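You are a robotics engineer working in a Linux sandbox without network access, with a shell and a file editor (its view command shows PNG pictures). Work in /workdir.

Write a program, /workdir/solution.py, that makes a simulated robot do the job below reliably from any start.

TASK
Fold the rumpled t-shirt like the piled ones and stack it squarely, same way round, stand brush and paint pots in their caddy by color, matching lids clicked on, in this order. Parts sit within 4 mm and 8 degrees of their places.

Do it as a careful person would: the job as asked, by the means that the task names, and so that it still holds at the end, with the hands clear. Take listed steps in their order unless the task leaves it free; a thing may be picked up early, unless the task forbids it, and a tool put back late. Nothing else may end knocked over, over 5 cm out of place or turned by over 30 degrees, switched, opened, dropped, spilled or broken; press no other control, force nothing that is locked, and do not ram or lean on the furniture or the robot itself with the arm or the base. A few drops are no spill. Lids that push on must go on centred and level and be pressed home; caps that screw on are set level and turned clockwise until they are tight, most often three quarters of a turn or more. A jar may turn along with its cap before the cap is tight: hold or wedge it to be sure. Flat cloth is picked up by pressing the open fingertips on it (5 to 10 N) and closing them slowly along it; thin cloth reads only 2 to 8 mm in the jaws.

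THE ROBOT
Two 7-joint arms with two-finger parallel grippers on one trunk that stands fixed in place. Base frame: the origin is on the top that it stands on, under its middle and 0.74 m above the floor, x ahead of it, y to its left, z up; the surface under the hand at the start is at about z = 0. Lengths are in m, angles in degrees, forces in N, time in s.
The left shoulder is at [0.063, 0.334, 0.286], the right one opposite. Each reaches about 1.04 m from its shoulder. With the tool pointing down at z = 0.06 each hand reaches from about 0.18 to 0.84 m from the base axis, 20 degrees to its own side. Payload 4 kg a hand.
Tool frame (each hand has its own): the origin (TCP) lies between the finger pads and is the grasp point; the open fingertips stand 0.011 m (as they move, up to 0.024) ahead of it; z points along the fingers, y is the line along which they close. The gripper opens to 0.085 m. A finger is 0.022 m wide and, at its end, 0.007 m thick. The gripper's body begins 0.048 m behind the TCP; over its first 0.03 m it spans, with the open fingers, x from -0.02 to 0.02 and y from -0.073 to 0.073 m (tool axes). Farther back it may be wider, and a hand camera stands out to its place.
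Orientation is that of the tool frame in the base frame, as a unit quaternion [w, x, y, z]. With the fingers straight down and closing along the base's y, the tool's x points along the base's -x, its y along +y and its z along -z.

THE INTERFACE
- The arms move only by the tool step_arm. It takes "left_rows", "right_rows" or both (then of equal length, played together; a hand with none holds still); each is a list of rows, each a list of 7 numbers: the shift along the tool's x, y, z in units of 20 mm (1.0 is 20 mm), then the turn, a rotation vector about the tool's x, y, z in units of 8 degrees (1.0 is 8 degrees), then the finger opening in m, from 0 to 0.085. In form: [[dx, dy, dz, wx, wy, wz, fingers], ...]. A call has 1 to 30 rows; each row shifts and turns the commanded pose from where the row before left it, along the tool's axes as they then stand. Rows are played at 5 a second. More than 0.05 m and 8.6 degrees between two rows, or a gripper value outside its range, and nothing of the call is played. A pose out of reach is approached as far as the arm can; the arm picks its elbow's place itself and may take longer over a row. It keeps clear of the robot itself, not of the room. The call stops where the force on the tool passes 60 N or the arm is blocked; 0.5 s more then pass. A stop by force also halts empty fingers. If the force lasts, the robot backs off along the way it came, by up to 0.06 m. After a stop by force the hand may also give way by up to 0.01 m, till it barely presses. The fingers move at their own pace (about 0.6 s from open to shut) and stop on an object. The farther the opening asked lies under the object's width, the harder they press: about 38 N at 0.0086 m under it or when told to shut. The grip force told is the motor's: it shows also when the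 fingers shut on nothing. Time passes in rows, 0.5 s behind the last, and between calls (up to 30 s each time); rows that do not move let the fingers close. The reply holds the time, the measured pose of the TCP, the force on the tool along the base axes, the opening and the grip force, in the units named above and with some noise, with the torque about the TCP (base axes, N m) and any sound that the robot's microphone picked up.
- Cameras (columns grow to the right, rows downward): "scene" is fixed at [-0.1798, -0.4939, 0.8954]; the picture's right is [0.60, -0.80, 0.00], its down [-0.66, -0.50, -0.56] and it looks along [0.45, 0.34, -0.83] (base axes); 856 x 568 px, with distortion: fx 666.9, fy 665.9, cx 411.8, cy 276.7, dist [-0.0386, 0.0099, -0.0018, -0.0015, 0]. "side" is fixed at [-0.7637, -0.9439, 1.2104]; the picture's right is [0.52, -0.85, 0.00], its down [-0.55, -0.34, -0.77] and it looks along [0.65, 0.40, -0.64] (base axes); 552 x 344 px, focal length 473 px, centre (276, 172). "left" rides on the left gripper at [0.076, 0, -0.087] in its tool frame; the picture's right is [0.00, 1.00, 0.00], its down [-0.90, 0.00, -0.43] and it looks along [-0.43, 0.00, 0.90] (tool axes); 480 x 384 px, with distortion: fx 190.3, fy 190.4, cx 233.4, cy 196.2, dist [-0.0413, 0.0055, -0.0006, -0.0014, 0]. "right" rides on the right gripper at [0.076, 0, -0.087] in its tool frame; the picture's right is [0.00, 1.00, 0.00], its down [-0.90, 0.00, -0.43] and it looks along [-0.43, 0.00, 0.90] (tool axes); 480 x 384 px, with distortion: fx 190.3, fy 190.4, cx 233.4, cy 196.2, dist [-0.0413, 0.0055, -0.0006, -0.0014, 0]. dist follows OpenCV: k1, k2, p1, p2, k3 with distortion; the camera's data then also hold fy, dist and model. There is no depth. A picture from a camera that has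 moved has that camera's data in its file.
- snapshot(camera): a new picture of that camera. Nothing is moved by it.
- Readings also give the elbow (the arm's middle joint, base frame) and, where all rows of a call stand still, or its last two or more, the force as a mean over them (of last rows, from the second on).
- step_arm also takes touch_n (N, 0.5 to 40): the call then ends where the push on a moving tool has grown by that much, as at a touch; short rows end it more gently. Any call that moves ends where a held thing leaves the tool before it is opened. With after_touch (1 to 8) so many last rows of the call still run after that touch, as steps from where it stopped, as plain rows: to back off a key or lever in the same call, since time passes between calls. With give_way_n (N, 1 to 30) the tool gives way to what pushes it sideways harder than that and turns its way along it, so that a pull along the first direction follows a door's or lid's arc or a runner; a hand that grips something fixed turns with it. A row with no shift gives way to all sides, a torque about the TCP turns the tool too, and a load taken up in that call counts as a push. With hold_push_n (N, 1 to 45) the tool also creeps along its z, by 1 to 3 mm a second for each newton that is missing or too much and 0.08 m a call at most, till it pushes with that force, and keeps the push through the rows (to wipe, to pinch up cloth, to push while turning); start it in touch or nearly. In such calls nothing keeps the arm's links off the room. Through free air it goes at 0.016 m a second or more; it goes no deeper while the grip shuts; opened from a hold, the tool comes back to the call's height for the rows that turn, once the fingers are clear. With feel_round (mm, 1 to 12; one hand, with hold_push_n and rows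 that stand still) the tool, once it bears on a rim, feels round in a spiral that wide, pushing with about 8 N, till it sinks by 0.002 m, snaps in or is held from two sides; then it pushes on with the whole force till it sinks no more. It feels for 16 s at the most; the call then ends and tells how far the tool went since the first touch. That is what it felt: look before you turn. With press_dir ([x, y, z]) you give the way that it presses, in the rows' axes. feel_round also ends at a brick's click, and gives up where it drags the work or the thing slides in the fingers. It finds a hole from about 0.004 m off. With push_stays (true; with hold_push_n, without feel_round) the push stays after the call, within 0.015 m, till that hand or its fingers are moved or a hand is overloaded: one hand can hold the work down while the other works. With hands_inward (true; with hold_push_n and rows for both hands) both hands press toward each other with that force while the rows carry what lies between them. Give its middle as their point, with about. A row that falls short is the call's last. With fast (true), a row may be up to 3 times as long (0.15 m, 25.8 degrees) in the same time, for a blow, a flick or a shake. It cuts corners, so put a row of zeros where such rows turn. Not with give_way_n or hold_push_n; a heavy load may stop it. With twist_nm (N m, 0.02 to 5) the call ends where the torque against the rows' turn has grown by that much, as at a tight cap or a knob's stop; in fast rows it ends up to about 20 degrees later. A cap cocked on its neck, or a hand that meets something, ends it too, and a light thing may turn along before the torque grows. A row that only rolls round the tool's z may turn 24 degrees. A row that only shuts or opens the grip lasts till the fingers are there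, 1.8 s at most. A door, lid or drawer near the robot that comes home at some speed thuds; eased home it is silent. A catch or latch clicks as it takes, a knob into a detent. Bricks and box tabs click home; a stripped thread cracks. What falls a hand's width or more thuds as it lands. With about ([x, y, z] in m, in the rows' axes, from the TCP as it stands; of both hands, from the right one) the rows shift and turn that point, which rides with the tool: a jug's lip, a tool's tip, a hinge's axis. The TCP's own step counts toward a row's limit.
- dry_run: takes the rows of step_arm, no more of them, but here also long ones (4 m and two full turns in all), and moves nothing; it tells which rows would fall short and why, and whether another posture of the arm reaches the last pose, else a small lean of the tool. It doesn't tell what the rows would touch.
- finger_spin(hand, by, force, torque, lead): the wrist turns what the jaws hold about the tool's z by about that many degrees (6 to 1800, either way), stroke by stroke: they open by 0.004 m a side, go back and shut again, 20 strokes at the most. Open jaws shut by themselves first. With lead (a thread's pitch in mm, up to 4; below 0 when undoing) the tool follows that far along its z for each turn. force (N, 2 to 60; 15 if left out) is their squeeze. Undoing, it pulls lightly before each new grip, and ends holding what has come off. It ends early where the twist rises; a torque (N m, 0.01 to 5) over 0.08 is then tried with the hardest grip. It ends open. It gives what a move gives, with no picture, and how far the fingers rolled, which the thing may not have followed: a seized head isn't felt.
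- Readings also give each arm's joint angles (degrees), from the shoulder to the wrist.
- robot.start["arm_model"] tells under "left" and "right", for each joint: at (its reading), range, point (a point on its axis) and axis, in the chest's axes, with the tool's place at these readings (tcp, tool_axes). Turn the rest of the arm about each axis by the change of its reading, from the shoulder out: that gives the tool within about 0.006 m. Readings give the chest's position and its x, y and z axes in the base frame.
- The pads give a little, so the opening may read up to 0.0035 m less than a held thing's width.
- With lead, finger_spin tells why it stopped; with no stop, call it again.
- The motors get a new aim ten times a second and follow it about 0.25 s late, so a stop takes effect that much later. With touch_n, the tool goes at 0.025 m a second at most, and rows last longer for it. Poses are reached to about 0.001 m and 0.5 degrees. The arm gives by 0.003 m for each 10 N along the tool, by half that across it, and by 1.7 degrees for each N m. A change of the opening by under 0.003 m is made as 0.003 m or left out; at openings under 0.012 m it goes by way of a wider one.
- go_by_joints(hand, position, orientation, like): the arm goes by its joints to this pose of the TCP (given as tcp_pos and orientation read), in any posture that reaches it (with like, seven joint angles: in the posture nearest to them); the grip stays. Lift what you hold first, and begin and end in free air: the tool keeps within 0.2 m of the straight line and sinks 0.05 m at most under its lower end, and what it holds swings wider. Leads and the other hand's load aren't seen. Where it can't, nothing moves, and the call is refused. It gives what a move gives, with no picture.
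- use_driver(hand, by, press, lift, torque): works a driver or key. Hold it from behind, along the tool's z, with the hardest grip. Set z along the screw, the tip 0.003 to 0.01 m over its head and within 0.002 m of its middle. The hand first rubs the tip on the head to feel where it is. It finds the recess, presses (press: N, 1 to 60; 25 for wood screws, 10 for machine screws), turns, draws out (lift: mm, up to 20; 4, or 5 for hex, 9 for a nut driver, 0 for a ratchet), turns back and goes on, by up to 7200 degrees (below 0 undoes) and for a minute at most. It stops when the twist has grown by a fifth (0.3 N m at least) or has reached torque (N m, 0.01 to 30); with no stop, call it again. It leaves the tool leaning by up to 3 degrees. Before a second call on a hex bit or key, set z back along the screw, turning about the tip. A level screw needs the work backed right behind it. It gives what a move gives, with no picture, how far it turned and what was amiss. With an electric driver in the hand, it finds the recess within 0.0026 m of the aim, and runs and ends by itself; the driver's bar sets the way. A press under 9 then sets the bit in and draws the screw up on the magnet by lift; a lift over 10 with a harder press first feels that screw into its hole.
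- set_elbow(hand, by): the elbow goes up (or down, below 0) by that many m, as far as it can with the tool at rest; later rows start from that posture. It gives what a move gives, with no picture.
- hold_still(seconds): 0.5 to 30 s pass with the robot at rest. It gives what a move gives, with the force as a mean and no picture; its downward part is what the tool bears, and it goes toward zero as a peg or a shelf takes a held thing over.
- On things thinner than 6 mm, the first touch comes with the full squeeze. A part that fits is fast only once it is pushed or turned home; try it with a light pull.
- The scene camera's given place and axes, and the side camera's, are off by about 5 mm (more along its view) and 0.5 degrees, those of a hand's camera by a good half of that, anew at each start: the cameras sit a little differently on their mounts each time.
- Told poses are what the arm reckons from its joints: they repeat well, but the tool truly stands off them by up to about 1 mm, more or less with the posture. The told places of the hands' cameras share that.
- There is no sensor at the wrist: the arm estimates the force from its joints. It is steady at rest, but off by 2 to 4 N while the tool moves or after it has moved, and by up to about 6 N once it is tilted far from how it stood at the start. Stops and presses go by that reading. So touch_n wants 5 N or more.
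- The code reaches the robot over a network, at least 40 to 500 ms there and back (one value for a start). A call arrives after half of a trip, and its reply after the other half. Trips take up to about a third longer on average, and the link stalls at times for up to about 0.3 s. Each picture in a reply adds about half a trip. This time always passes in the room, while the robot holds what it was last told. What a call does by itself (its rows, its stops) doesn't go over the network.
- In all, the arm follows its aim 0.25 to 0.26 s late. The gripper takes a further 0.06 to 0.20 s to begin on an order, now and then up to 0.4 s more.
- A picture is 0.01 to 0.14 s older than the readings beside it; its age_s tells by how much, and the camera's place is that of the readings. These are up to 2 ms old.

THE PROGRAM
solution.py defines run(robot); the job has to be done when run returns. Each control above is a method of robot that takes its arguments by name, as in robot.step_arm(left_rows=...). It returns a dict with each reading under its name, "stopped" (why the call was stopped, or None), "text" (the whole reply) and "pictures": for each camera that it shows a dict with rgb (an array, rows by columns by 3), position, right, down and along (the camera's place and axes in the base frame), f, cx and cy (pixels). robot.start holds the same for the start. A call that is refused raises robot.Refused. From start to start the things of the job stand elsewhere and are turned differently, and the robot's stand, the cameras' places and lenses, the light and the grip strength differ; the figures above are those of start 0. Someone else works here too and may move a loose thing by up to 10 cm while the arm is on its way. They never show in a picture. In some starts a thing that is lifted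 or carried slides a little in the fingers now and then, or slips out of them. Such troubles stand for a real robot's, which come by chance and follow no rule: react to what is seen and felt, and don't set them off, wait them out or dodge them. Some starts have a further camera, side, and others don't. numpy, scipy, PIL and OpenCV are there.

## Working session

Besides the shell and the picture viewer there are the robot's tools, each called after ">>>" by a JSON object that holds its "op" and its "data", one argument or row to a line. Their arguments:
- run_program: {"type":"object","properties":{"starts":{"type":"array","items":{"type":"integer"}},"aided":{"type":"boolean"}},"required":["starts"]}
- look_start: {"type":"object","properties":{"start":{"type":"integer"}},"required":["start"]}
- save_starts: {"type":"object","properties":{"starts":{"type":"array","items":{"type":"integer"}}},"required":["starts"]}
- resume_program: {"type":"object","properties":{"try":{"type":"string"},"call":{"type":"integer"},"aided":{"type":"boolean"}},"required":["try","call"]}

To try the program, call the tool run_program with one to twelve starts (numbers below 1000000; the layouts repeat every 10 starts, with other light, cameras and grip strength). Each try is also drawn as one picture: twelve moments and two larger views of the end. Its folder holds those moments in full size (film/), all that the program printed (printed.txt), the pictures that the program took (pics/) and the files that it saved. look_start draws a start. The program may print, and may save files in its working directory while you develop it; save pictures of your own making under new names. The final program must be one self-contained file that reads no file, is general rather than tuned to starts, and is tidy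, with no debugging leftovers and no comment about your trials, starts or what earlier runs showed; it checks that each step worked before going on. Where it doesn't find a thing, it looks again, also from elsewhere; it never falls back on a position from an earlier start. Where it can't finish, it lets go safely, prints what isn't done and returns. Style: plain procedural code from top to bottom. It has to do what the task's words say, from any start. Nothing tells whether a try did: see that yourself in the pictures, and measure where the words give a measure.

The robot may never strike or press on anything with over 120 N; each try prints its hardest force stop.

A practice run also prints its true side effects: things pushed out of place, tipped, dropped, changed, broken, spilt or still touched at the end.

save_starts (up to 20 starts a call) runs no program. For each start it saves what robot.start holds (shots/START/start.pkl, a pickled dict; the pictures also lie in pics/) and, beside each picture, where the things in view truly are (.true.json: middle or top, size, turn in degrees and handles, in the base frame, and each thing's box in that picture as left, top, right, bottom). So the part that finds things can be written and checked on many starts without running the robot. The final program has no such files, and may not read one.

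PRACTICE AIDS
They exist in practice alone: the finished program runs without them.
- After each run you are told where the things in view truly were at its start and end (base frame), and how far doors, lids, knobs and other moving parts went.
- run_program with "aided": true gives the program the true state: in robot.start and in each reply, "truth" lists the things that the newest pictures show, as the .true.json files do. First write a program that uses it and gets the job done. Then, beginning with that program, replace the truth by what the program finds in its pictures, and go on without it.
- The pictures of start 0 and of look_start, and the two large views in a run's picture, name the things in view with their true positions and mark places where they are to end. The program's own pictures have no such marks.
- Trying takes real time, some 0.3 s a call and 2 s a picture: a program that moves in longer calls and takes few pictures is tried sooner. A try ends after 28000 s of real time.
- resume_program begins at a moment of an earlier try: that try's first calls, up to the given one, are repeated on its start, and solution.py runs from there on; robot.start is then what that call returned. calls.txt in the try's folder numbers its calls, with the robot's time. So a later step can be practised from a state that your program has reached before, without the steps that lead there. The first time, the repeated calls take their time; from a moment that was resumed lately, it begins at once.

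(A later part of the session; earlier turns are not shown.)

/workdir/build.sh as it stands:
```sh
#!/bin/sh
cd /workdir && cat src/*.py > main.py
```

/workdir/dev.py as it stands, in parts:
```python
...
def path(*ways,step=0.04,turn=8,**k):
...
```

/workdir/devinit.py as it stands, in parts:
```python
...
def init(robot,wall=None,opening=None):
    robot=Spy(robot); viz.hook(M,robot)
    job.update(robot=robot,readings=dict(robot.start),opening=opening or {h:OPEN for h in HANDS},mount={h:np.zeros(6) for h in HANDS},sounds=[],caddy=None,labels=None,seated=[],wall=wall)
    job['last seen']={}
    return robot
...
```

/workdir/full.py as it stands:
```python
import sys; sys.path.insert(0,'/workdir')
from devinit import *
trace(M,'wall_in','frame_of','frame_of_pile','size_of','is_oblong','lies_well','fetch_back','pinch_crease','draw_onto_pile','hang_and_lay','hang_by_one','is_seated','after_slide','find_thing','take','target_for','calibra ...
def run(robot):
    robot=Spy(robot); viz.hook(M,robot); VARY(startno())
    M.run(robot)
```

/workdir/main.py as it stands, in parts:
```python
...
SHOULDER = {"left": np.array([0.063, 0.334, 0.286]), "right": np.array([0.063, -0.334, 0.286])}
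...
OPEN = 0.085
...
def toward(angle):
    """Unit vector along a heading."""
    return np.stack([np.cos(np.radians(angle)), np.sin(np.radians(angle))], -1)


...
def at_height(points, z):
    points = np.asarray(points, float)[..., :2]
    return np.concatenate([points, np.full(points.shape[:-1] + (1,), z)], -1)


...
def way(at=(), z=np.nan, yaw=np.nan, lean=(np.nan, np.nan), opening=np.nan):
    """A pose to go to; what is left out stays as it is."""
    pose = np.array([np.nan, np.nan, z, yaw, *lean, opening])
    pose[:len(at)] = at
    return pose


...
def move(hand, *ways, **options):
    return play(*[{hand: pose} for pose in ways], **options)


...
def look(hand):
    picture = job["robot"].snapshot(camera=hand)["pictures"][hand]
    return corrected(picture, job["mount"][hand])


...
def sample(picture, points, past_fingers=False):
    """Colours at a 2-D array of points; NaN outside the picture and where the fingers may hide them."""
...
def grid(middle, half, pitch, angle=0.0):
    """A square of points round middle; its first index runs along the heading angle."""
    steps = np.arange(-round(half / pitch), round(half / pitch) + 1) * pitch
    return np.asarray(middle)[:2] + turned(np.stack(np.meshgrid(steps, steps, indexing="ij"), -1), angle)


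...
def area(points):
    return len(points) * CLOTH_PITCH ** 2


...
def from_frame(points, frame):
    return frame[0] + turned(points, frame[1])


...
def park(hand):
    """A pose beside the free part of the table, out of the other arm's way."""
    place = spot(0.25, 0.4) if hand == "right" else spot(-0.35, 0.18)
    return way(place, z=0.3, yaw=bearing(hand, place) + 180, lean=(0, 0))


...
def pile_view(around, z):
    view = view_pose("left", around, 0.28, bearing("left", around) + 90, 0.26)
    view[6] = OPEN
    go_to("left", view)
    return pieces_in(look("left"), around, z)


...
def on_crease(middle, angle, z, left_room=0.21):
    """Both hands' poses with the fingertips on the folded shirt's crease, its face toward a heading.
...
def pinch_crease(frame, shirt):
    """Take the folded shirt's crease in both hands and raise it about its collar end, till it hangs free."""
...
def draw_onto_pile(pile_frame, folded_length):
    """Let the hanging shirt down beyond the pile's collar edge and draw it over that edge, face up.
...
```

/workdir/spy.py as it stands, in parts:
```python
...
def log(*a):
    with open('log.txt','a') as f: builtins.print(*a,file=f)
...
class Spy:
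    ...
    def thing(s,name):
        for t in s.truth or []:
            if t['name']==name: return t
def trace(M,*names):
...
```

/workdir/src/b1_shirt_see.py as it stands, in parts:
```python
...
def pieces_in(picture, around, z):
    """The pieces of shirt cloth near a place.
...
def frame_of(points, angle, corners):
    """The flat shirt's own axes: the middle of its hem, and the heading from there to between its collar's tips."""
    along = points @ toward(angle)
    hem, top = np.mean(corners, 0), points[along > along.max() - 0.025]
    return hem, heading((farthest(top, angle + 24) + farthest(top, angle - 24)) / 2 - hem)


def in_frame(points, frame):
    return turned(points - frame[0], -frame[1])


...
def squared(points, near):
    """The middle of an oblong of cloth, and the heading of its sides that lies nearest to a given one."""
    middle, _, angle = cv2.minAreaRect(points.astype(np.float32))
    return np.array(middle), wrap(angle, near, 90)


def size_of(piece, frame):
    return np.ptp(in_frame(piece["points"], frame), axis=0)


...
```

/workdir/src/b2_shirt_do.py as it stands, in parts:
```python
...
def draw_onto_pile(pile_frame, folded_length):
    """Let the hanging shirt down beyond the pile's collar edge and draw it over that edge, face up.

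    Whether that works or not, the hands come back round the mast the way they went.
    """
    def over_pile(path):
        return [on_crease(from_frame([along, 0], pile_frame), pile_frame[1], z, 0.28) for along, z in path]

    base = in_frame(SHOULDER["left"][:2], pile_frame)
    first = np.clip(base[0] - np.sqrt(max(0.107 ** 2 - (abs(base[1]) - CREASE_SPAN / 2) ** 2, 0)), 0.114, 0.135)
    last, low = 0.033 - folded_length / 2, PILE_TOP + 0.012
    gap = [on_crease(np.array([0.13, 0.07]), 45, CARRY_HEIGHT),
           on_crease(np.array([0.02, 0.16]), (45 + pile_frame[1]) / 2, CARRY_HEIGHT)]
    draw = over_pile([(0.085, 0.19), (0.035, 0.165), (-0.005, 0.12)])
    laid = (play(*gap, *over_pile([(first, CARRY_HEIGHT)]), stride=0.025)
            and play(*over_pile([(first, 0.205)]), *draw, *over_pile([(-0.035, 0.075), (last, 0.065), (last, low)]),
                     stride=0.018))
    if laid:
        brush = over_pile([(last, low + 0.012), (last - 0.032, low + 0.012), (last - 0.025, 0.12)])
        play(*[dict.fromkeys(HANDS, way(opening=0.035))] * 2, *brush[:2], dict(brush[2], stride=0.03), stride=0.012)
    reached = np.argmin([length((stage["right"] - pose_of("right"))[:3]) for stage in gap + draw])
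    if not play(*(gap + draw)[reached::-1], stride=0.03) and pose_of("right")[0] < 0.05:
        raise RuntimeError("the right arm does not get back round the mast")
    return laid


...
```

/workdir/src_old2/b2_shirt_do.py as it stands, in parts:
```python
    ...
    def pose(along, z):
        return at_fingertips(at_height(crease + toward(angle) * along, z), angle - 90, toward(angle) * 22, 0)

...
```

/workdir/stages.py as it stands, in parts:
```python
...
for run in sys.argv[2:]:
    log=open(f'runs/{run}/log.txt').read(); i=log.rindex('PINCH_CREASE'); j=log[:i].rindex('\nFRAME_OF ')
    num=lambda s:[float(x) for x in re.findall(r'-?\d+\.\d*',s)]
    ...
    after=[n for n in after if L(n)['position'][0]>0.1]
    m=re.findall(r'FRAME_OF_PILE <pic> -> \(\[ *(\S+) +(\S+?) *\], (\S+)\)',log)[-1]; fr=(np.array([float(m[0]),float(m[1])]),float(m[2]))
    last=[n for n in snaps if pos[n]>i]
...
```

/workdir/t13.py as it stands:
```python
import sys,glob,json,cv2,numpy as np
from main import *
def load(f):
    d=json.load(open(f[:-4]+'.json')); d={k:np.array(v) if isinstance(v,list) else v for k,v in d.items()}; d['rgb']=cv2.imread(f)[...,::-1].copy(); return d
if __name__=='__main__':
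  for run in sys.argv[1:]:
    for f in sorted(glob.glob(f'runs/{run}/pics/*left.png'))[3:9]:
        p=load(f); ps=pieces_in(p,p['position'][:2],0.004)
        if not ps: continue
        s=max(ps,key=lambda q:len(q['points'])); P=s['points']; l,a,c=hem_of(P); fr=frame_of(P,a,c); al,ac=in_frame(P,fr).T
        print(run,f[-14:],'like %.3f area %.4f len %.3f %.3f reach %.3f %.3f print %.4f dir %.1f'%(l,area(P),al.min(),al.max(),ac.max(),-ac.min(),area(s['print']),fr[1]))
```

```bash
cd /workdir; sed -i 's/farthest(top, angle + 24) + farthest(top, angle - 24)/farthest(top, angle + 12) + farthest(top, angle - 12)/' src/b1_shirt_see.py; ./build.sh; cat > exp2.py <<'EOF'
import sys; sys.path.insert(0,"/workdir")
from devinit import *
trace(M,'frame_of_pile','size_of','pinch_crease','draw_onto_pile')
def run(robot):
    robot=init(robot,WALL,{'left':OPEN,'right':0.03}); VARY()
    pic=look('left'); sh=max(pieces_in(pic,np.array(AT),0.004),key=lambda p:len(p['points']))
    fr=squared(sh['points'],-134); pf=(np.array(PILE[:2]),PILE[2]); log('FRAME_OF_PILE <pic> -> (%s, %.2f)'%pf)
    M.pinch_crease(fr,sh); M.draw_onto_pile(pf,size_of(sh,fr)[0]); move('right',park('right'))
    M.pile_view(pf[0],0.058); t=robot.thing('purple t-shirt')
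    log('RES neck',in_frame(np.array(t['neck'][:2]),pf),'centre',in_frame(np.array(t['centre'][:2]),pf),'top',t['top_z'],'own',in_frame(np.array(t['own_corners'])[:,:2],pf).tolist())
EOF
cp exp2.py solution.py; cat >> solution.py <<'EOF'
WALL=(0.534,44); AT=(0.35,-0.14); PILE=(-0.1885,0.0671,41.2)
def VARY(): pass
EOF
```

```text
(no output)
```

>>> {"op": "resume_program", "data": {
  "try": "039_start91",
  "call": 57,
  "aided": true
}}

```text
start 91: the program ran to its end; ended at 203 s after 13 calls; force stops 0; side effects: none; picture: runs/043_start91/film.png
truly, at the start (base frame, m): purple t-shirt middle [0.104, -0.134, 0.032], its own corners (two of the hem, then the upper outer ends) [[0.059, -0.216, 0.004], [0.127, -0.165, 0.001], [0.207, -0.132, 0.003], [0.017, -0.099, 0.009]], the middle of its top edge [0.129, -0.047, 0.01], 22% lying open; orange paint pot middle [0.329, -0.47, 0.028], turned -45.0 degrees; black paint pot middle [0.38, -0.521, 0.028], turned -45.0 degrees; green paint pot middle [0.278, -0.419, 0.028], turned -45.0 degrees; stencil brush middle [0.237, -0.562, 0.042], turned -45.0 degrees; orange pot lid middle [0.334, -0.572, 0.012], turned -45.0 degrees; black pot lid middle [0.227, -0.465, 0.012], turned -45.0 degrees; green pot lid middle [0.281, -0.518, 0.012], turned -45.0 degrees; paint board middle [0.322, -0.477, 0.003], turned -45.0 degrees; paint caddy middle [0.392, -0.407, 0.018], turned -45.0 degrees
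truly, at the end (base frame, m): purple t-shirt middle [-0.199, 0.048, 0.055], its own corners (two of the hem, then the upper outer ends) [[-0.168, 0.114, 0.05], [-0.122, 0.053, 0.054], [-0.143, 0.043, 0.054], [-0.177, 0.06, 0.055]], the middle of its top edge [-0.105, 0.106, 0.042], 30% lying open; orange paint pot middle [0.329, -0.47, 0.028], turned -45.0 degrees; black paint pot middle [0.38, -0.521, 0.028], turned -45.0 degrees; green paint pot middle [0.278, -0.419, 0.028], turned -45.0 degrees; stencil brush middle [0.237, -0.562, 0.042], turned -45.0 degrees; orange pot lid middle [0.334, -0.572, 0.012], turned -45.0 degrees; black pot lid middle [0.227, -0.465, 0.012], turned -45.0 degrees; green pot lid middle [0.281, -0.518, 0.012], turned -45.0 degrees; folded purple t-shirt middle [-0.186, 0.067, 0.03], turned -49.0 degrees; folded purple t-shirt middle [-0.185, 0.074, 0.01], turned -51.0 degrees; paint caddy middle [0.392, -0.407, 0.018], turned -45.0 degrees; paint board middle [0.322, -0.477, 0.003], turned -45.0 degrees; orange napkin middle [0.701, -0.183, 0.014], its own corners [[0.766, -0.192, 0.001], [0.746, -0.101, 0.004], [0.598, -0.201, 0.001], [0.738, -0.294, 0.001]], 34% lying open
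```

```bash
cd /workdir; d=$(ls -d runs/* | tail -1); echo $d; grep -E "RES|SHORT|leant|STOP|DRAW" $d/log.txt | cut -c1-400; cp $d/m02.png v/a.png
```

```text
runs/043_start91
DRAW_ONTO_PILE ([-0.1885  0.0671], 41.2000) 0.1928 -> True
RES neck [ 0.0884 -0.0257] centre [-0.0205 -0.0075] top 0.076 own [[0.04631704131192846, 0.02178512529477653], [0.04074807005389228, -0.05441189931332197], [0.018360462365895263, -0.04810356973978693], [0.0039760762854582, -0.012917074644524481]]cp: cannot stat 'runs/043_start91/m02.png': No such file or directory
```

View /workdir/v/a.png

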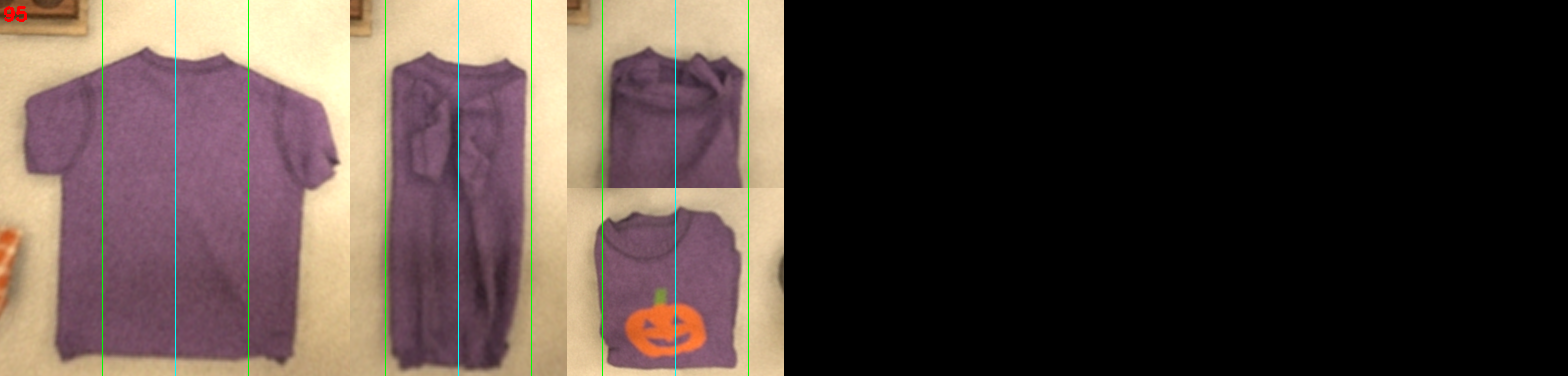

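```bash
cd /workdir; cat > last.py <<'EOF'
# usage: last.py out run... : last left picture in the pile frame
import sys,re,glob,cv2,numpy as np
from t13 import *
ims=[]
for run in sys.argv[2:]:
    log=open(f'runs/{run}/log.txt').read()
    m=re.findall(r'FRAME_OF_PILE <pic> -> \(\[ *(\S+) +(\S+?) *\], (\S+)\)',log)[-1]; fr=(np.array([float(m[0]),float(m[1])]),float(m[2]))
    f=[f for f in sorted(glob.glob(f'runs/{run}/pics/*left.png')) if load(f)['position'][0]<0.02 and load(f)['position'][2]>0.33][-1]
    p=load(f); P=grid(fr[0],0.14,0.001,fr[1])[::-1,::-1]
    im=np.nan_to_num(sample(p,at_height(P,0.058),True)); im=(im*min(2.2,200/np.percentile(im,80))).clip(0,255).astype(np.uint8).copy()
    cv2.rectangle(im,(140-90,140-100),(140+90,140+100),(255,255,0),1); cv2.line(im,(140,0),(140,60),(0,255,255),1); cv2.putText(im,run.replace('_start',' '),(3,275),0,0.5,(255,0,0),1)
    st=max(pieces_in(p,fr[0],0.058),key=lambda q:len(q['points'])); o=in_frame(st['points'],fr); c=in_frame(st['creases'],fr)
    print(run,o.min(0).round(3),o.max(0).round(3),'print %.4f'%area(st['print']),in_frame(st['print'],fr).mean(0).round(3),'creases %.5f'%area(c[c[:,0]<0.03]))
    ims.append(im)
C=5; ims+=[ims[0]*0]*(-len(ims)%C if len(ims)>C else 0)
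cv2.imwrite(sys.argv[1],np.vstack([np.hstack(ims[i:i+C]) for i in range(0,len(ims),C)])[...,::-1])
EOF
python last.py v/a.png 039_start91 043_start91
```

```text
039_start91 [-0.11  -0.101] [0.084 0.091] print 0.0031 [-0.062 -0.019] creases 0.00006
043_start91 [-0.112 -0.089] [0.092 0.091] print 0.0032 [-0.047 -0.007] creases 0.00005
```

View /workdir/v/a.png

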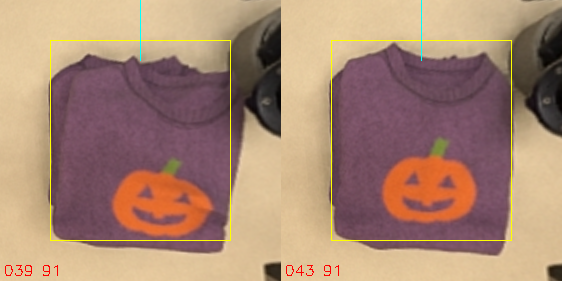

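```bash
cd /workdir; cat > t17.py <<'EOF'
import main as M
from main import *
PILES={0:(-0.1096,0.1763,65.3),1:(-0.1885,0.0671,41.2),2:(-0.096,0.207,25),3:(-0.16,0.073,42),4:(-0.0665,0.186,38),5:(-0.097,0.19,21),6:(-0.097,0.1675,53),7:(-0.121,0.129,54),8:(-0.1022,0.1763,59),9:(-0.1,0.188,42.4)}
obs={5:'+14 +18',2:'-5 +12',8:'-5 -17',4:'+12',9:'+7',7:'+12',6:'+3',3:'-12',1:'-30 -44 (new -22)',0:''}
for b in ((-0.07,0.11),(-0.13,0.105)):
  M.PAST_MAST=b
  for k,(x,y,a) in PILES.items():
    fr=(np.array([x,y]),a); out=[]
    for al,z in ((0.12,0.205),(0.035,0.165),(-0.063,0.06)):
        st=on_crease(from_frame([al,0],fr),a,z,0.28); r=toward(a-90)
        out.append('L side %3.0f al %3.0f R side %3.0f al %3.0f'%(st['left'][4:6]@r-14,st['left'][4:6]@toward(a),st['right'][4:6]@r+14,st['right'][4:6]@toward(a)))
    print(k,' | '.join(out),obs[k])
EOF
python t17.py
```

```text
0 L side  -0 al  11 R side   0 al  23 | L side  -0 al   0 R side   0 al   4 | L side  -0 al   0 R side   4 al  -8 
1 L side   6 al  -0 R side   9 al  -8 | L side  13 al   0 R side  16 al -14 | L side  13 al   0 R side  17 al -33 -30 -44 (new -22)
2 L side   1 al  37 R side   0 al   3 | L side   0 al  18 R side   3 al  -1 | L side   4 al   0 R side   7 al  -8 -5 +12
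3 L side   4 al   6 R side   8 al  -7 | L side  12 al  -0 R side  15 al -14 | L side  16 al  -0 R side  19 al -28 -12
4 L side   1 al  37 R side   0 al   8 | L side   0 al  18 R side   2 al  -1 | L side   7 al  -0 R side  10 al  -8 +12
5 L side   1 al  37 R side   1 al  -0 | L side   3 al  19 R side   6 al  -2 | L side   6 al  -0 R side  10 al -10 +14 +18
6 L side   0 al  21 R side   0 al  12 | L side  -0 al   6 R side   0 al  -0 | L side   5 al  -0 R side   8 al -11 +3
7 L side  -0 al  12 R side   0 al   4 | L side  -0 al  -0 R side   4 al  -5 | L side   8 al   0 R side  12 al -16 +12
8 L side   0 al  18 R side   0 al  20 | L side  -0 al   3 R side   0 al   2 | L side   2 al   0 R side   6 al  -9 -5 -17
9 L side   0 al  26 R side   0 al  10 | L side  -0 al  10 R side   0 al  -0 | L side   5 al  -0 R side   9 al  -8 +7
0 L side  -0 al  11 R side  -0 al  24 | L side  -0 al   0 R side   0 al   4 | L side  -0 al   0 R side   3 al  -7 
1 L side   5 al   1 R side   9 al  -7 | L side  13 al   0 R side  16 al -14 | L side  21 al   0 R side  23 al -23 -30 -44 (new -22)
2 L side   1 al  37 R side   0 al   3 | L side   0 al  18 R side   2 al  -1 | L side   5 al   0 R side   8 al  -4 -5 +12
3 L side   4 al   6 R side   7 al  -6 | L side  11 al   0 R side  15 al -13 | L side  21 al  -0 R side  23 al -21 -12
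4 L side   1 al  37 R side   0 al   8 | L side   0 al  18 R side   1 al  -1 | L side   6 al  -0 R side   9 al  -7 +12
5 L side   1 al  37 R side   1 al  -0 | L side   2 al  19 R side   6 al  -2 | L side   8 al   0 R side  11 al  -4 +14 +18
6 L side   0 al  21 R side   0 al  12 | L side  -0 al   6 R side   0 al  -0 | L side   4 al  -0 R side   8 al -10 +3
7 L side  -0 al  12 R side   0 al   4 | L side  -0 al   0 R side   3 al  -4 | L side   8 al   0 R side  11 al -15 +12
8 L side   0 al  18 R side  -0 al  21 | L side  -0 al   3 R side   0 al   2 | L side   1 al   0 R side   5 al  -8 -5 -17
9 L side   0 al  26 R side   0 al  10 | L side  -0 al  10 R side   0 al   0 | L side   5 al   0 R side   8 al  -7 +7
```

```bash
cd /workdir; python - <<'EOF'
p='src/b2_shirt_do.py'; s=open(p).read()
a=s.index("    def over_pile(path):"); b=s.index("    base = in_frame(SHOULDER")
s=s[:a]+'''    def over_pile(path):
        return [on_crease(from_frame([along, aside * np.clip(along / 0.1 + 0.5, 0, 1)], pile_frame), pile_frame[1], z, 0.28)
                for along, z in path]

    # Where the mast makes both hands lean to one side, they steer the shirt's lower end that way.
    leans = sum(pose[4:6] for pose in on_crease(from_frame([0.035, 0], pile_frame), pile_frame[1], 0.1).values())
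    aside = 0.001 * max(leans @ toward(pile_frame[1] - 90) - 10, 0)
'''+s[b:]
open(p,'w').write(s)
EOF
./build.sh; sed -i 's/pieces_in(pic/M.pieces_in(pic/' solution.py exp2.py
```

```text
(no output)
```

>>> {"op": "resume_program", "data": {
  "try": "039_start91",
  "call": 57,
  "aided": true
}}

```text
start 91: the program ran to its end; ended at 202 s after 13 calls; force stops 0; side effects: none; picture: runs/044_start91/film.png
truly, at the start (base frame, m): purple t-shirt middle [0.104, -0.134, 0.032], its own corners (two of the hem, then the upper outer ends) [[0.059, -0.216, 0.004], [0.127, -0.165, 0.001], [0.207, -0.132, 0.003], [0.017, -0.099, 0.009]], the middle of its top edge [0.129, -0.047, 0.01], 22% lying open; orange paint pot middle [0.329, -0.47, 0.028], turned -45.0 degrees; black paint pot middle [0.38, -0.521, 0.028], turned -45.0 degrees; green paint pot middle [0.278, -0.419, 0.028], turned -45.0 degrees; stencil brush middle [0.237, -0.562, 0.042], turned -45.0 degrees; orange pot lid middle [0.334, -0.572, 0.012], turned -45.0 degrees; black pot lid middle [0.227, -0.465, 0.012], turned -45.0 degrees; green pot lid middle [0.281, -0.518, 0.012], turned -45.0 degrees; paint board middle [0.322, -0.477, 0.003], turned -45.0 degrees; paint caddy middle [0.392, -0.407, 0.018], turned -45.0 degrees
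truly, at the end (base frame, m): purple t-shirt middle [-0.2, 0.052, 0.055], its own corners (two of the hem, then the upper outer ends) [[-0.179, 0.112, 0.049], [-0.132, 0.084, 0.054], [-0.141, 0.052, 0.059], [-0.185, 0.062, 0.063]], the middle of its top edge [-0.108, 0.112, 0.042], 31% lying open; orange paint pot middle [0.329, -0.47, 0.028], turned -45.0 degrees; black paint pot middle [0.38, -0.521, 0.028], turned -45.0 degrees; green paint pot middle [0.278, -0.419, 0.028], turned -45.0 degrees; stencil brush middle [0.237, -0.562, 0.042], turned -45.0 degrees; orange pot lid middle [0.334, -0.572, 0.012], turned -45.0 degrees; black pot lid middle [0.227, -0.465, 0.012], turned -45.0 degrees; green pot lid middle [0.281, -0.518, 0.012], turned -45.0 degrees; folded purple t-shirt middle [-0.186, 0.067, 0.03], turned -49.0 degrees; folded purple t-shirt middle [-0.185, 0.074, 0.01], turned -51.0 degrees; paint caddy middle [0.392, -0.407, 0.018], turned -45.0 degrees; orange napkin middle [0.701, -0.183, 0.014], its own corners [[0.766, -0.192, 0.001], [0.746, -0.101, 0.004], [0.598, -0.201, 0.001], [0.738, -0.294, 0.001]], 34% lying open; paint board middle [0.322, -0.477, 0.003], turned -45.0 degrees
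```

```bash
cd /workdir; d=$(ls runs | tail -1); echo $d; grep -E "RES|SHORT|leant|STOP|DRAW" runs/$d/log.txt | cut -c1-200; python last.py v/a.png 039_start91 043_start91 $d
```

```text
044_start91
DRAW_ONTO_PILE ([-0.1885  0.0671], 41.2000) 0.1927 -> True
RES neck [ 0.0901 -0.0192] centre [-0.0186 -0.0038] top 0.077 own [[0.036723098393838145, 0.02752587953829055], [0.05364329422861413, -0.024500142536367703], [0.025793497324754833, -0.0426492144799627
039_start91 [-0.11  -0.101] [0.084 0.091] print 0.0031 [-0.062 -0.019] creases 0.00006
043_start91 [-0.112 -0.089] [0.092 0.091] print 0.0032 [-0.047 -0.007] creases 0.00005
044_start91 [-0.11 -0.09] [0.092 0.09 ] print 0.0033 [-0.046 -0.006] creases 0.00000
```

View /workdir/v/a.png

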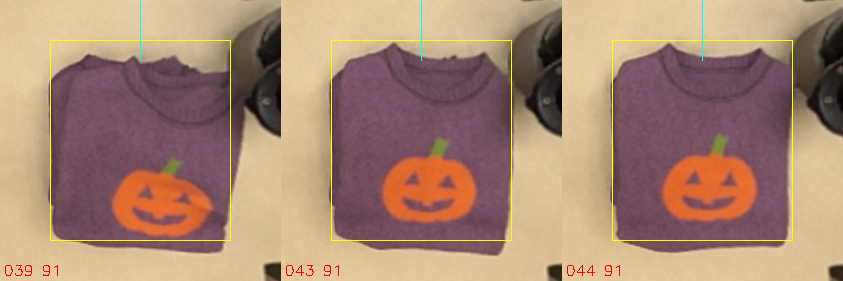

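```bash
cd /workdir; sed -i 's/last, low = 0.033 - folded_length/last, low = 0.037 - folded_length/' src/b2_shirt_do.py; ./build.sh; for d in runs/039*; do echo $d takes $(grep -c ^TAKE $d/log.txt) putback $(grep -c ^PUT_BACK $d/log.txt) press $(grep -c ^PRESS_LID $d/log.txt) slides $(grep ^AFTER_SLIDE $d/log.txt | sed 's/.*-> //' | awk '{print $NF}' | tr -d ']' | tr '\n' ' ') snaps $(grep -c "heard.*snap" $d/log.txt); done; grep -h -o "STOP[^[]*" runs/0[0-4]*/log.txt | sed -E 's/row [0-9]+//' | sort | uniq -c | sort -rn | head; grep -l "slipped\|left the\|no longer" runs/*/log.txt; grep -h -o "heard: [a-z ,]*" runs/*/log.txt | sort | uniq -c
```

```text
runs/039_start90 takes 0 putback 0 press 0 slides snaps 0
runs/039_start91 takes 7 putback 0 press 0 slides 0.0058 0.0052 snaps 3
runs/039_start92 takes 7 putback 0 press 0 slides 0.0062 0.0059 0.0057 0.0073 snaps 3
runs/039_start93 takes 7 putback 0 press 0 slides 0.0068 0.0057 0.0065 snaps 3
runs/039_start94 takes 7 putback 0 press 0 slides 0.0055 0.0056 0.0047 0.0048 snaps 3
runs/039_start95 takes 7 putback 0 press 0 slides 0.0048 0.0059 snaps 3
runs/039_start96 takes 7 putback 0 press 0 slides 0.0062 0.0058 0.0048 0.0045 snaps 3
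runs/039_start97 takes 7 putback 0 press 0 slides 0.0046 0.0046 0.0056 0.0067 snaps 3
runs/039_start98 takes 0 putback 0 press 0 slides snaps 0
runs/039_start99 takes 7 putback 0 press 0 slides 0.0059 0.0066 0.0049 0.0077 snaps 3
    173 STOP stopped in  (right hand): touch 
     52 STOP stopped in  (left hand): touch 
     22 STOP stopped in  (right hand): the force on the tool changed by as much as was asked; the commanded 
     12 STOP stopped in  (right hand): the force on the tool changed by as much as was asked; the commanded  
      9 STOP stopped in  (left hand): the arm was blocked (upper arm on something outside) 
      7 STOP stopped in  (right hand): it sank and bears again, or is held from two sides; the commanded po 
      4 STOP stopped in  (right hand): the held thing left the tool 
      4 STOP stopped in  (left hand): the held thing left the tool 
      2 STOP stopped in  (right hand): the arm was blocked (hand on the other arm) 
      2 STOP stopped in  (left hand): the arm was blocked (hand on the other arm) 
runs/015_start6/log.txt
runs/017_start1/log.txt
runs/019_start2/log.txt
runs/021_start9/log.txt
runs/027_start42/log.txt
runs/027_start45/log.txt
runs/027_start48/log.txt
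runs/027_start49/log.txt
runs/037_start74/log.txt
runs/039_start91/log.txt
     60 heard: snap
```

```bash
cd /workdir; for s in 92 94 97; do echo == $s; grep -E "^(FIND_THING|TAKE|IS_SEATED)" runs/039_start$s/log.txt | tr '\n' ';' | sed -E 's/IS_SEATED [a-z]+ [0-9] ->//g; s/FIND_THING//g; s/ +/ /g' | cut -c1-900; echo; done
```

```text
== 92
 brush 3 -> [ 0.201 -0.598 0.078];TAKE brush 3 -> [ 0. -0. 0.0027]; True; pot 0 -> [ 0.2929 -0.5059 0.05 ];TAKE pot 0 -> [ 0.0002 -0. 0.0059]; True; pot 1 -> [ 0.3439 -0.5566 0.05 ];TAKE pot 1 -> [0.0005 0. 0.0062]; True; pot 2 -> [ 0.242 -0.4549 0.05 ];TAKE pot 2 -> [0.0019 0. 0.0068]; True; lid 0 -> [ 0.2989 -0.6078 0.018 ];TAKE lid 0 -> [-0. -0. 0.0115]; True; lid 1 -> [ 0.1913 -0.5 0.018 ];TAKE lid 1 -> [0.0012 0. 0.013 ]; True; lid 2 -> [ 0.2451 -0.5539 0.018 ];TAKE lid 2 -> [-0.0007 0. 0.0114]; True;

== 94
 brush 3 -> [ 0.2725 -0.5977 0.078 ];TAKE brush 3 -> [0.0003 0. 0.002 ]; True; pot 0 -> [ 0.3644 -0.5055 0.05 ];TAKE pot 0 -> [0.0003 0. 0.0061]; True; pot 1 -> [ 0.4152 -0.5567 0.05 ];TAKE pot 1 -> [0.0008 0. 0.0057]; True; pot 2 -> [ 0.3134 -0.4547 0.05 ];TAKE pot 2 -> [-0.0003 -0. 0.0058]; True; lid 0 -> [ 0.3702 -0.607 0.018 ];TAKE lid 0 -> [ 0.0002 -0. 0.011 ]; True; lid 1 -> [ 0.2625 -0.4996 0.018 ];TAKE lid 1 -> [ 0.0001 -0. 0.0115]; True; lid 2 -> [ 0.3164 -0.5535 0.018 ];TAKE lid 2 -> [0.0005 0. 0.0113]; True;

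== 97
 brush 3 -> [ 0.2014 -0.5983 0.078 ];TAKE brush 3 -> [0.0005 0. 0.0021]; True; pot 0 -> [ 0.2935 -0.506 0.05 ];TAKE pot 0 -> [-0.0002 0. 0.0061]; True; pot 1 -> [ 0.3447 -0.557 0.05 ];TAKE pot 1 -> [0.0001 0. 0.0056]; True; pot 2 -> [ 0.2428 -0.4552 0.05 ];TAKE pot 2 -> [ 0.0013 -0. 0.0072]; True; lid 0 -> [ 0.2994 -0.6077 0.018 ];TAKE lid 0 -> [-0.0001 0. 0.0111]; True; lid 1 -> [ 0.1921 -0.5002 0.018 ];TAKE lid 1 -> [0.0015 0. 0.0126]; True; lid 2 -> [ 0.2458 -0.5543 0.018 ];TAKE lid 2 -> [0.0006 0. 0.0111]; True;
```

```bash
cd /workdir; for f in $(grep -l "left the tool" runs/*/log.txt); do echo == $f; grep -A2 "left the tool" $f | sed -E 's/F\[[^]]*\]//g; s/q3=[^ ]* ev=[^ ]*//g' | cut -c1-200 | head -4; done
```

```text
== runs/015_start6/log.txt
#59 t=74.9 rt=125  r[0.4486, -0.5218, 0.0879]  o=0.0056/11.8 STOP stopped in row 3 (right hand): the held thing left the tool; the commanded pose is now the measured  
#60 snap right
INHAND [-0.001   0.0025  0.0037] [0.004 0.001 0.   ] 0.01796927292770972 0.2833333333333333
== runs/017_start1/log.txt
#43 t=64.3 rt=91  r[0.3429, -0.3535, 0.119]  o=0.0/29.3 STOP stopped in row 11 (right hand): the held thing left the tool; the commanded pose is now the measured 
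#44 t=65.7 rt=93  r[0.3429, -0.3533, 0.1191]  o=0.0515/0.1  
#45 t=66.6 rt=94  r[0.3428, -0.3534, 0.1389]  o=0.0515/0.0  
== runs/019_start2/log.txt
#38 t=52.7 rt=82  r[0.3021, -0.4384, 0.1]  o=0.0/13.5 STOP stopped in row 5 (right hand): the held thing left the tool 
#39 t=53.9 rt=83  r[0.3021, -0.4386, 0.0999]  o=0.0507/0.1  
#40 t=54.7 rt=84  r[0.3017, -0.4383, 0.1357]  o=0.0507/0.1  
== runs/021_start9/log.txt
#32 t=93.0 rt=644  l[0.2563, 0.1042, 0.128]  o=0.0024/27.0 r[0.4978, -0.1546, 0.1283]  o=0.0/21.8 STOP stopped in row 10 (right hand): the held thing left the tool 
#33 t=94.5 rt=649  l[0.2564, 0.1041, 0.1281]  o=0.0357/0.0 r[0.4978, -0.1546, 0.1282]  o=0.0348/0.0  
#34 t=95.4 rt=650  l[0.2564, 0.1041, 0.1281]  o=0.0357/0.2 r[0.4978, -0.1546, 0.1282]  o=0.0348/0.1  
== runs/027_start42/log.txt
#165 t=466.0 rt=2375  l[0.1862, 0.0705, 0.131]  o=0.0/21.6  r[0.3463, -0.1249, 0.1329]  o=0.0032/7.3  STOP stopped in row 4 (left hand): the held thing left the tool 
#166 t=468.0 rt=2392  l[0.1863, 0.0708, 0.1916]  o=0.0349/0.0   
#167 t=469.9 rt=2410  l[0.1953, 0.2232, 0.3001]  o=0.0349/0.1   
== runs/027_start45/log.txt
#275 t=716.6 rt=3668  r[0.3716, -0.3686, 0.0999]  o=0.0/27.7  STOP stopped in row 5 (right hand): the held thing left the tool 
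#276 t=717.8 rt=3670  r[0.3715, -0.3686, 0.1]  o=0.0515/0.1   
#277 t=718.6 rt=3671  r[0.3716, -0.3684, 0.1348]  o=0.0515/0.1   
== runs/027_start48/log.txt
#301 t=863.0 rt=4610 {'touch_n': 5} l[0.2885, 0.1127, 0.4177]  o=0.0/20.3  r[0.5133, -0.1188, 0.4179]  o=0.0072/11.5  STOP stopped in row 11 (left hand): the held thing left the tool 
#302 t=865.0 rt=4620  l[0.2884, 0.1132, 0.4777]  o=0.0348/0.1   
#303 t=866.9 rt=4631  l[0.2708, 0.2895, 0.2996]  o=0.0348/0.0   
== runs/027_start49/log.txt
#457 t=1330.8 rt=6201  l[0.2006, 0.0796, 0.067]  o=0.0/23.7  r[0.474, -0.197, 0.0684]  o=0.0024/29.9  STOP stopped in row 10 (left hand): the held thing left the tool 
#458 t=1332.9 rt=6210  l[0.2003, 0.0797, 0.127]  o=0.0349/0.0  r[0.4741, -0.1968, 0.1283]  o=0.0351/0.1   
#459 t=1336.2 rt=6215  l[0.3265, -0.0708, 0.3998]  o=0.0853/0.1  r[0.4648, -0.3552, 0.3002]  o=0.0351/0.0   
== runs/037_start74/log.txt
#72 t=205.2 rt=1437 {'touch_n': 5} l[0.2501, 0.0752, 0.4201]  o=0.0048/28.0  r[0.543, -0.2183, 0.4187]  o=0.0/21.9  STOP stopped in row 4 (right hand): the held thing left the tool 
#73 t=206.0 rt=1441 {'touch_n': 5} l[0.2506, 0.0743, 0.4198]  o=0.0048/28.1  r[0.541, -0.2152, 0.4201]  o=0.0/22.9   
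#74 t=208.9 rt=1458  r[0.5408, -0.2161, 0.4805]  o=0.03/0.1   
== runs/039_start91/log.txt
#153 t=434.4 rt=3348 {'touch_n': 5.5} l[0.267, 0.0746, 0.4199]  o=0.0/22.3  r[0.5414, -0.2105, 0.4202]  o=0.0036/7.8  STOP stopped in row 6 (left hand): the held thing left the tool 
#154 t=436.6 rt=3357  l[0.2667, 0.0748, 0.4798]  o=0.03/0.0   
#155 t=438.8 rt=3366  l[0.2401, 0.2603, 0.3002]  o=0.03/0.0   
```

```bash
cd /workdir; cp full.py solution.py; cat >> solution.py <<'EOF'
def VARY(n):
    def stop(pile): raise RuntimeError('redo skipped in this test')
    M.fetch_back=stop
EOF
```

```text
(no output)
```

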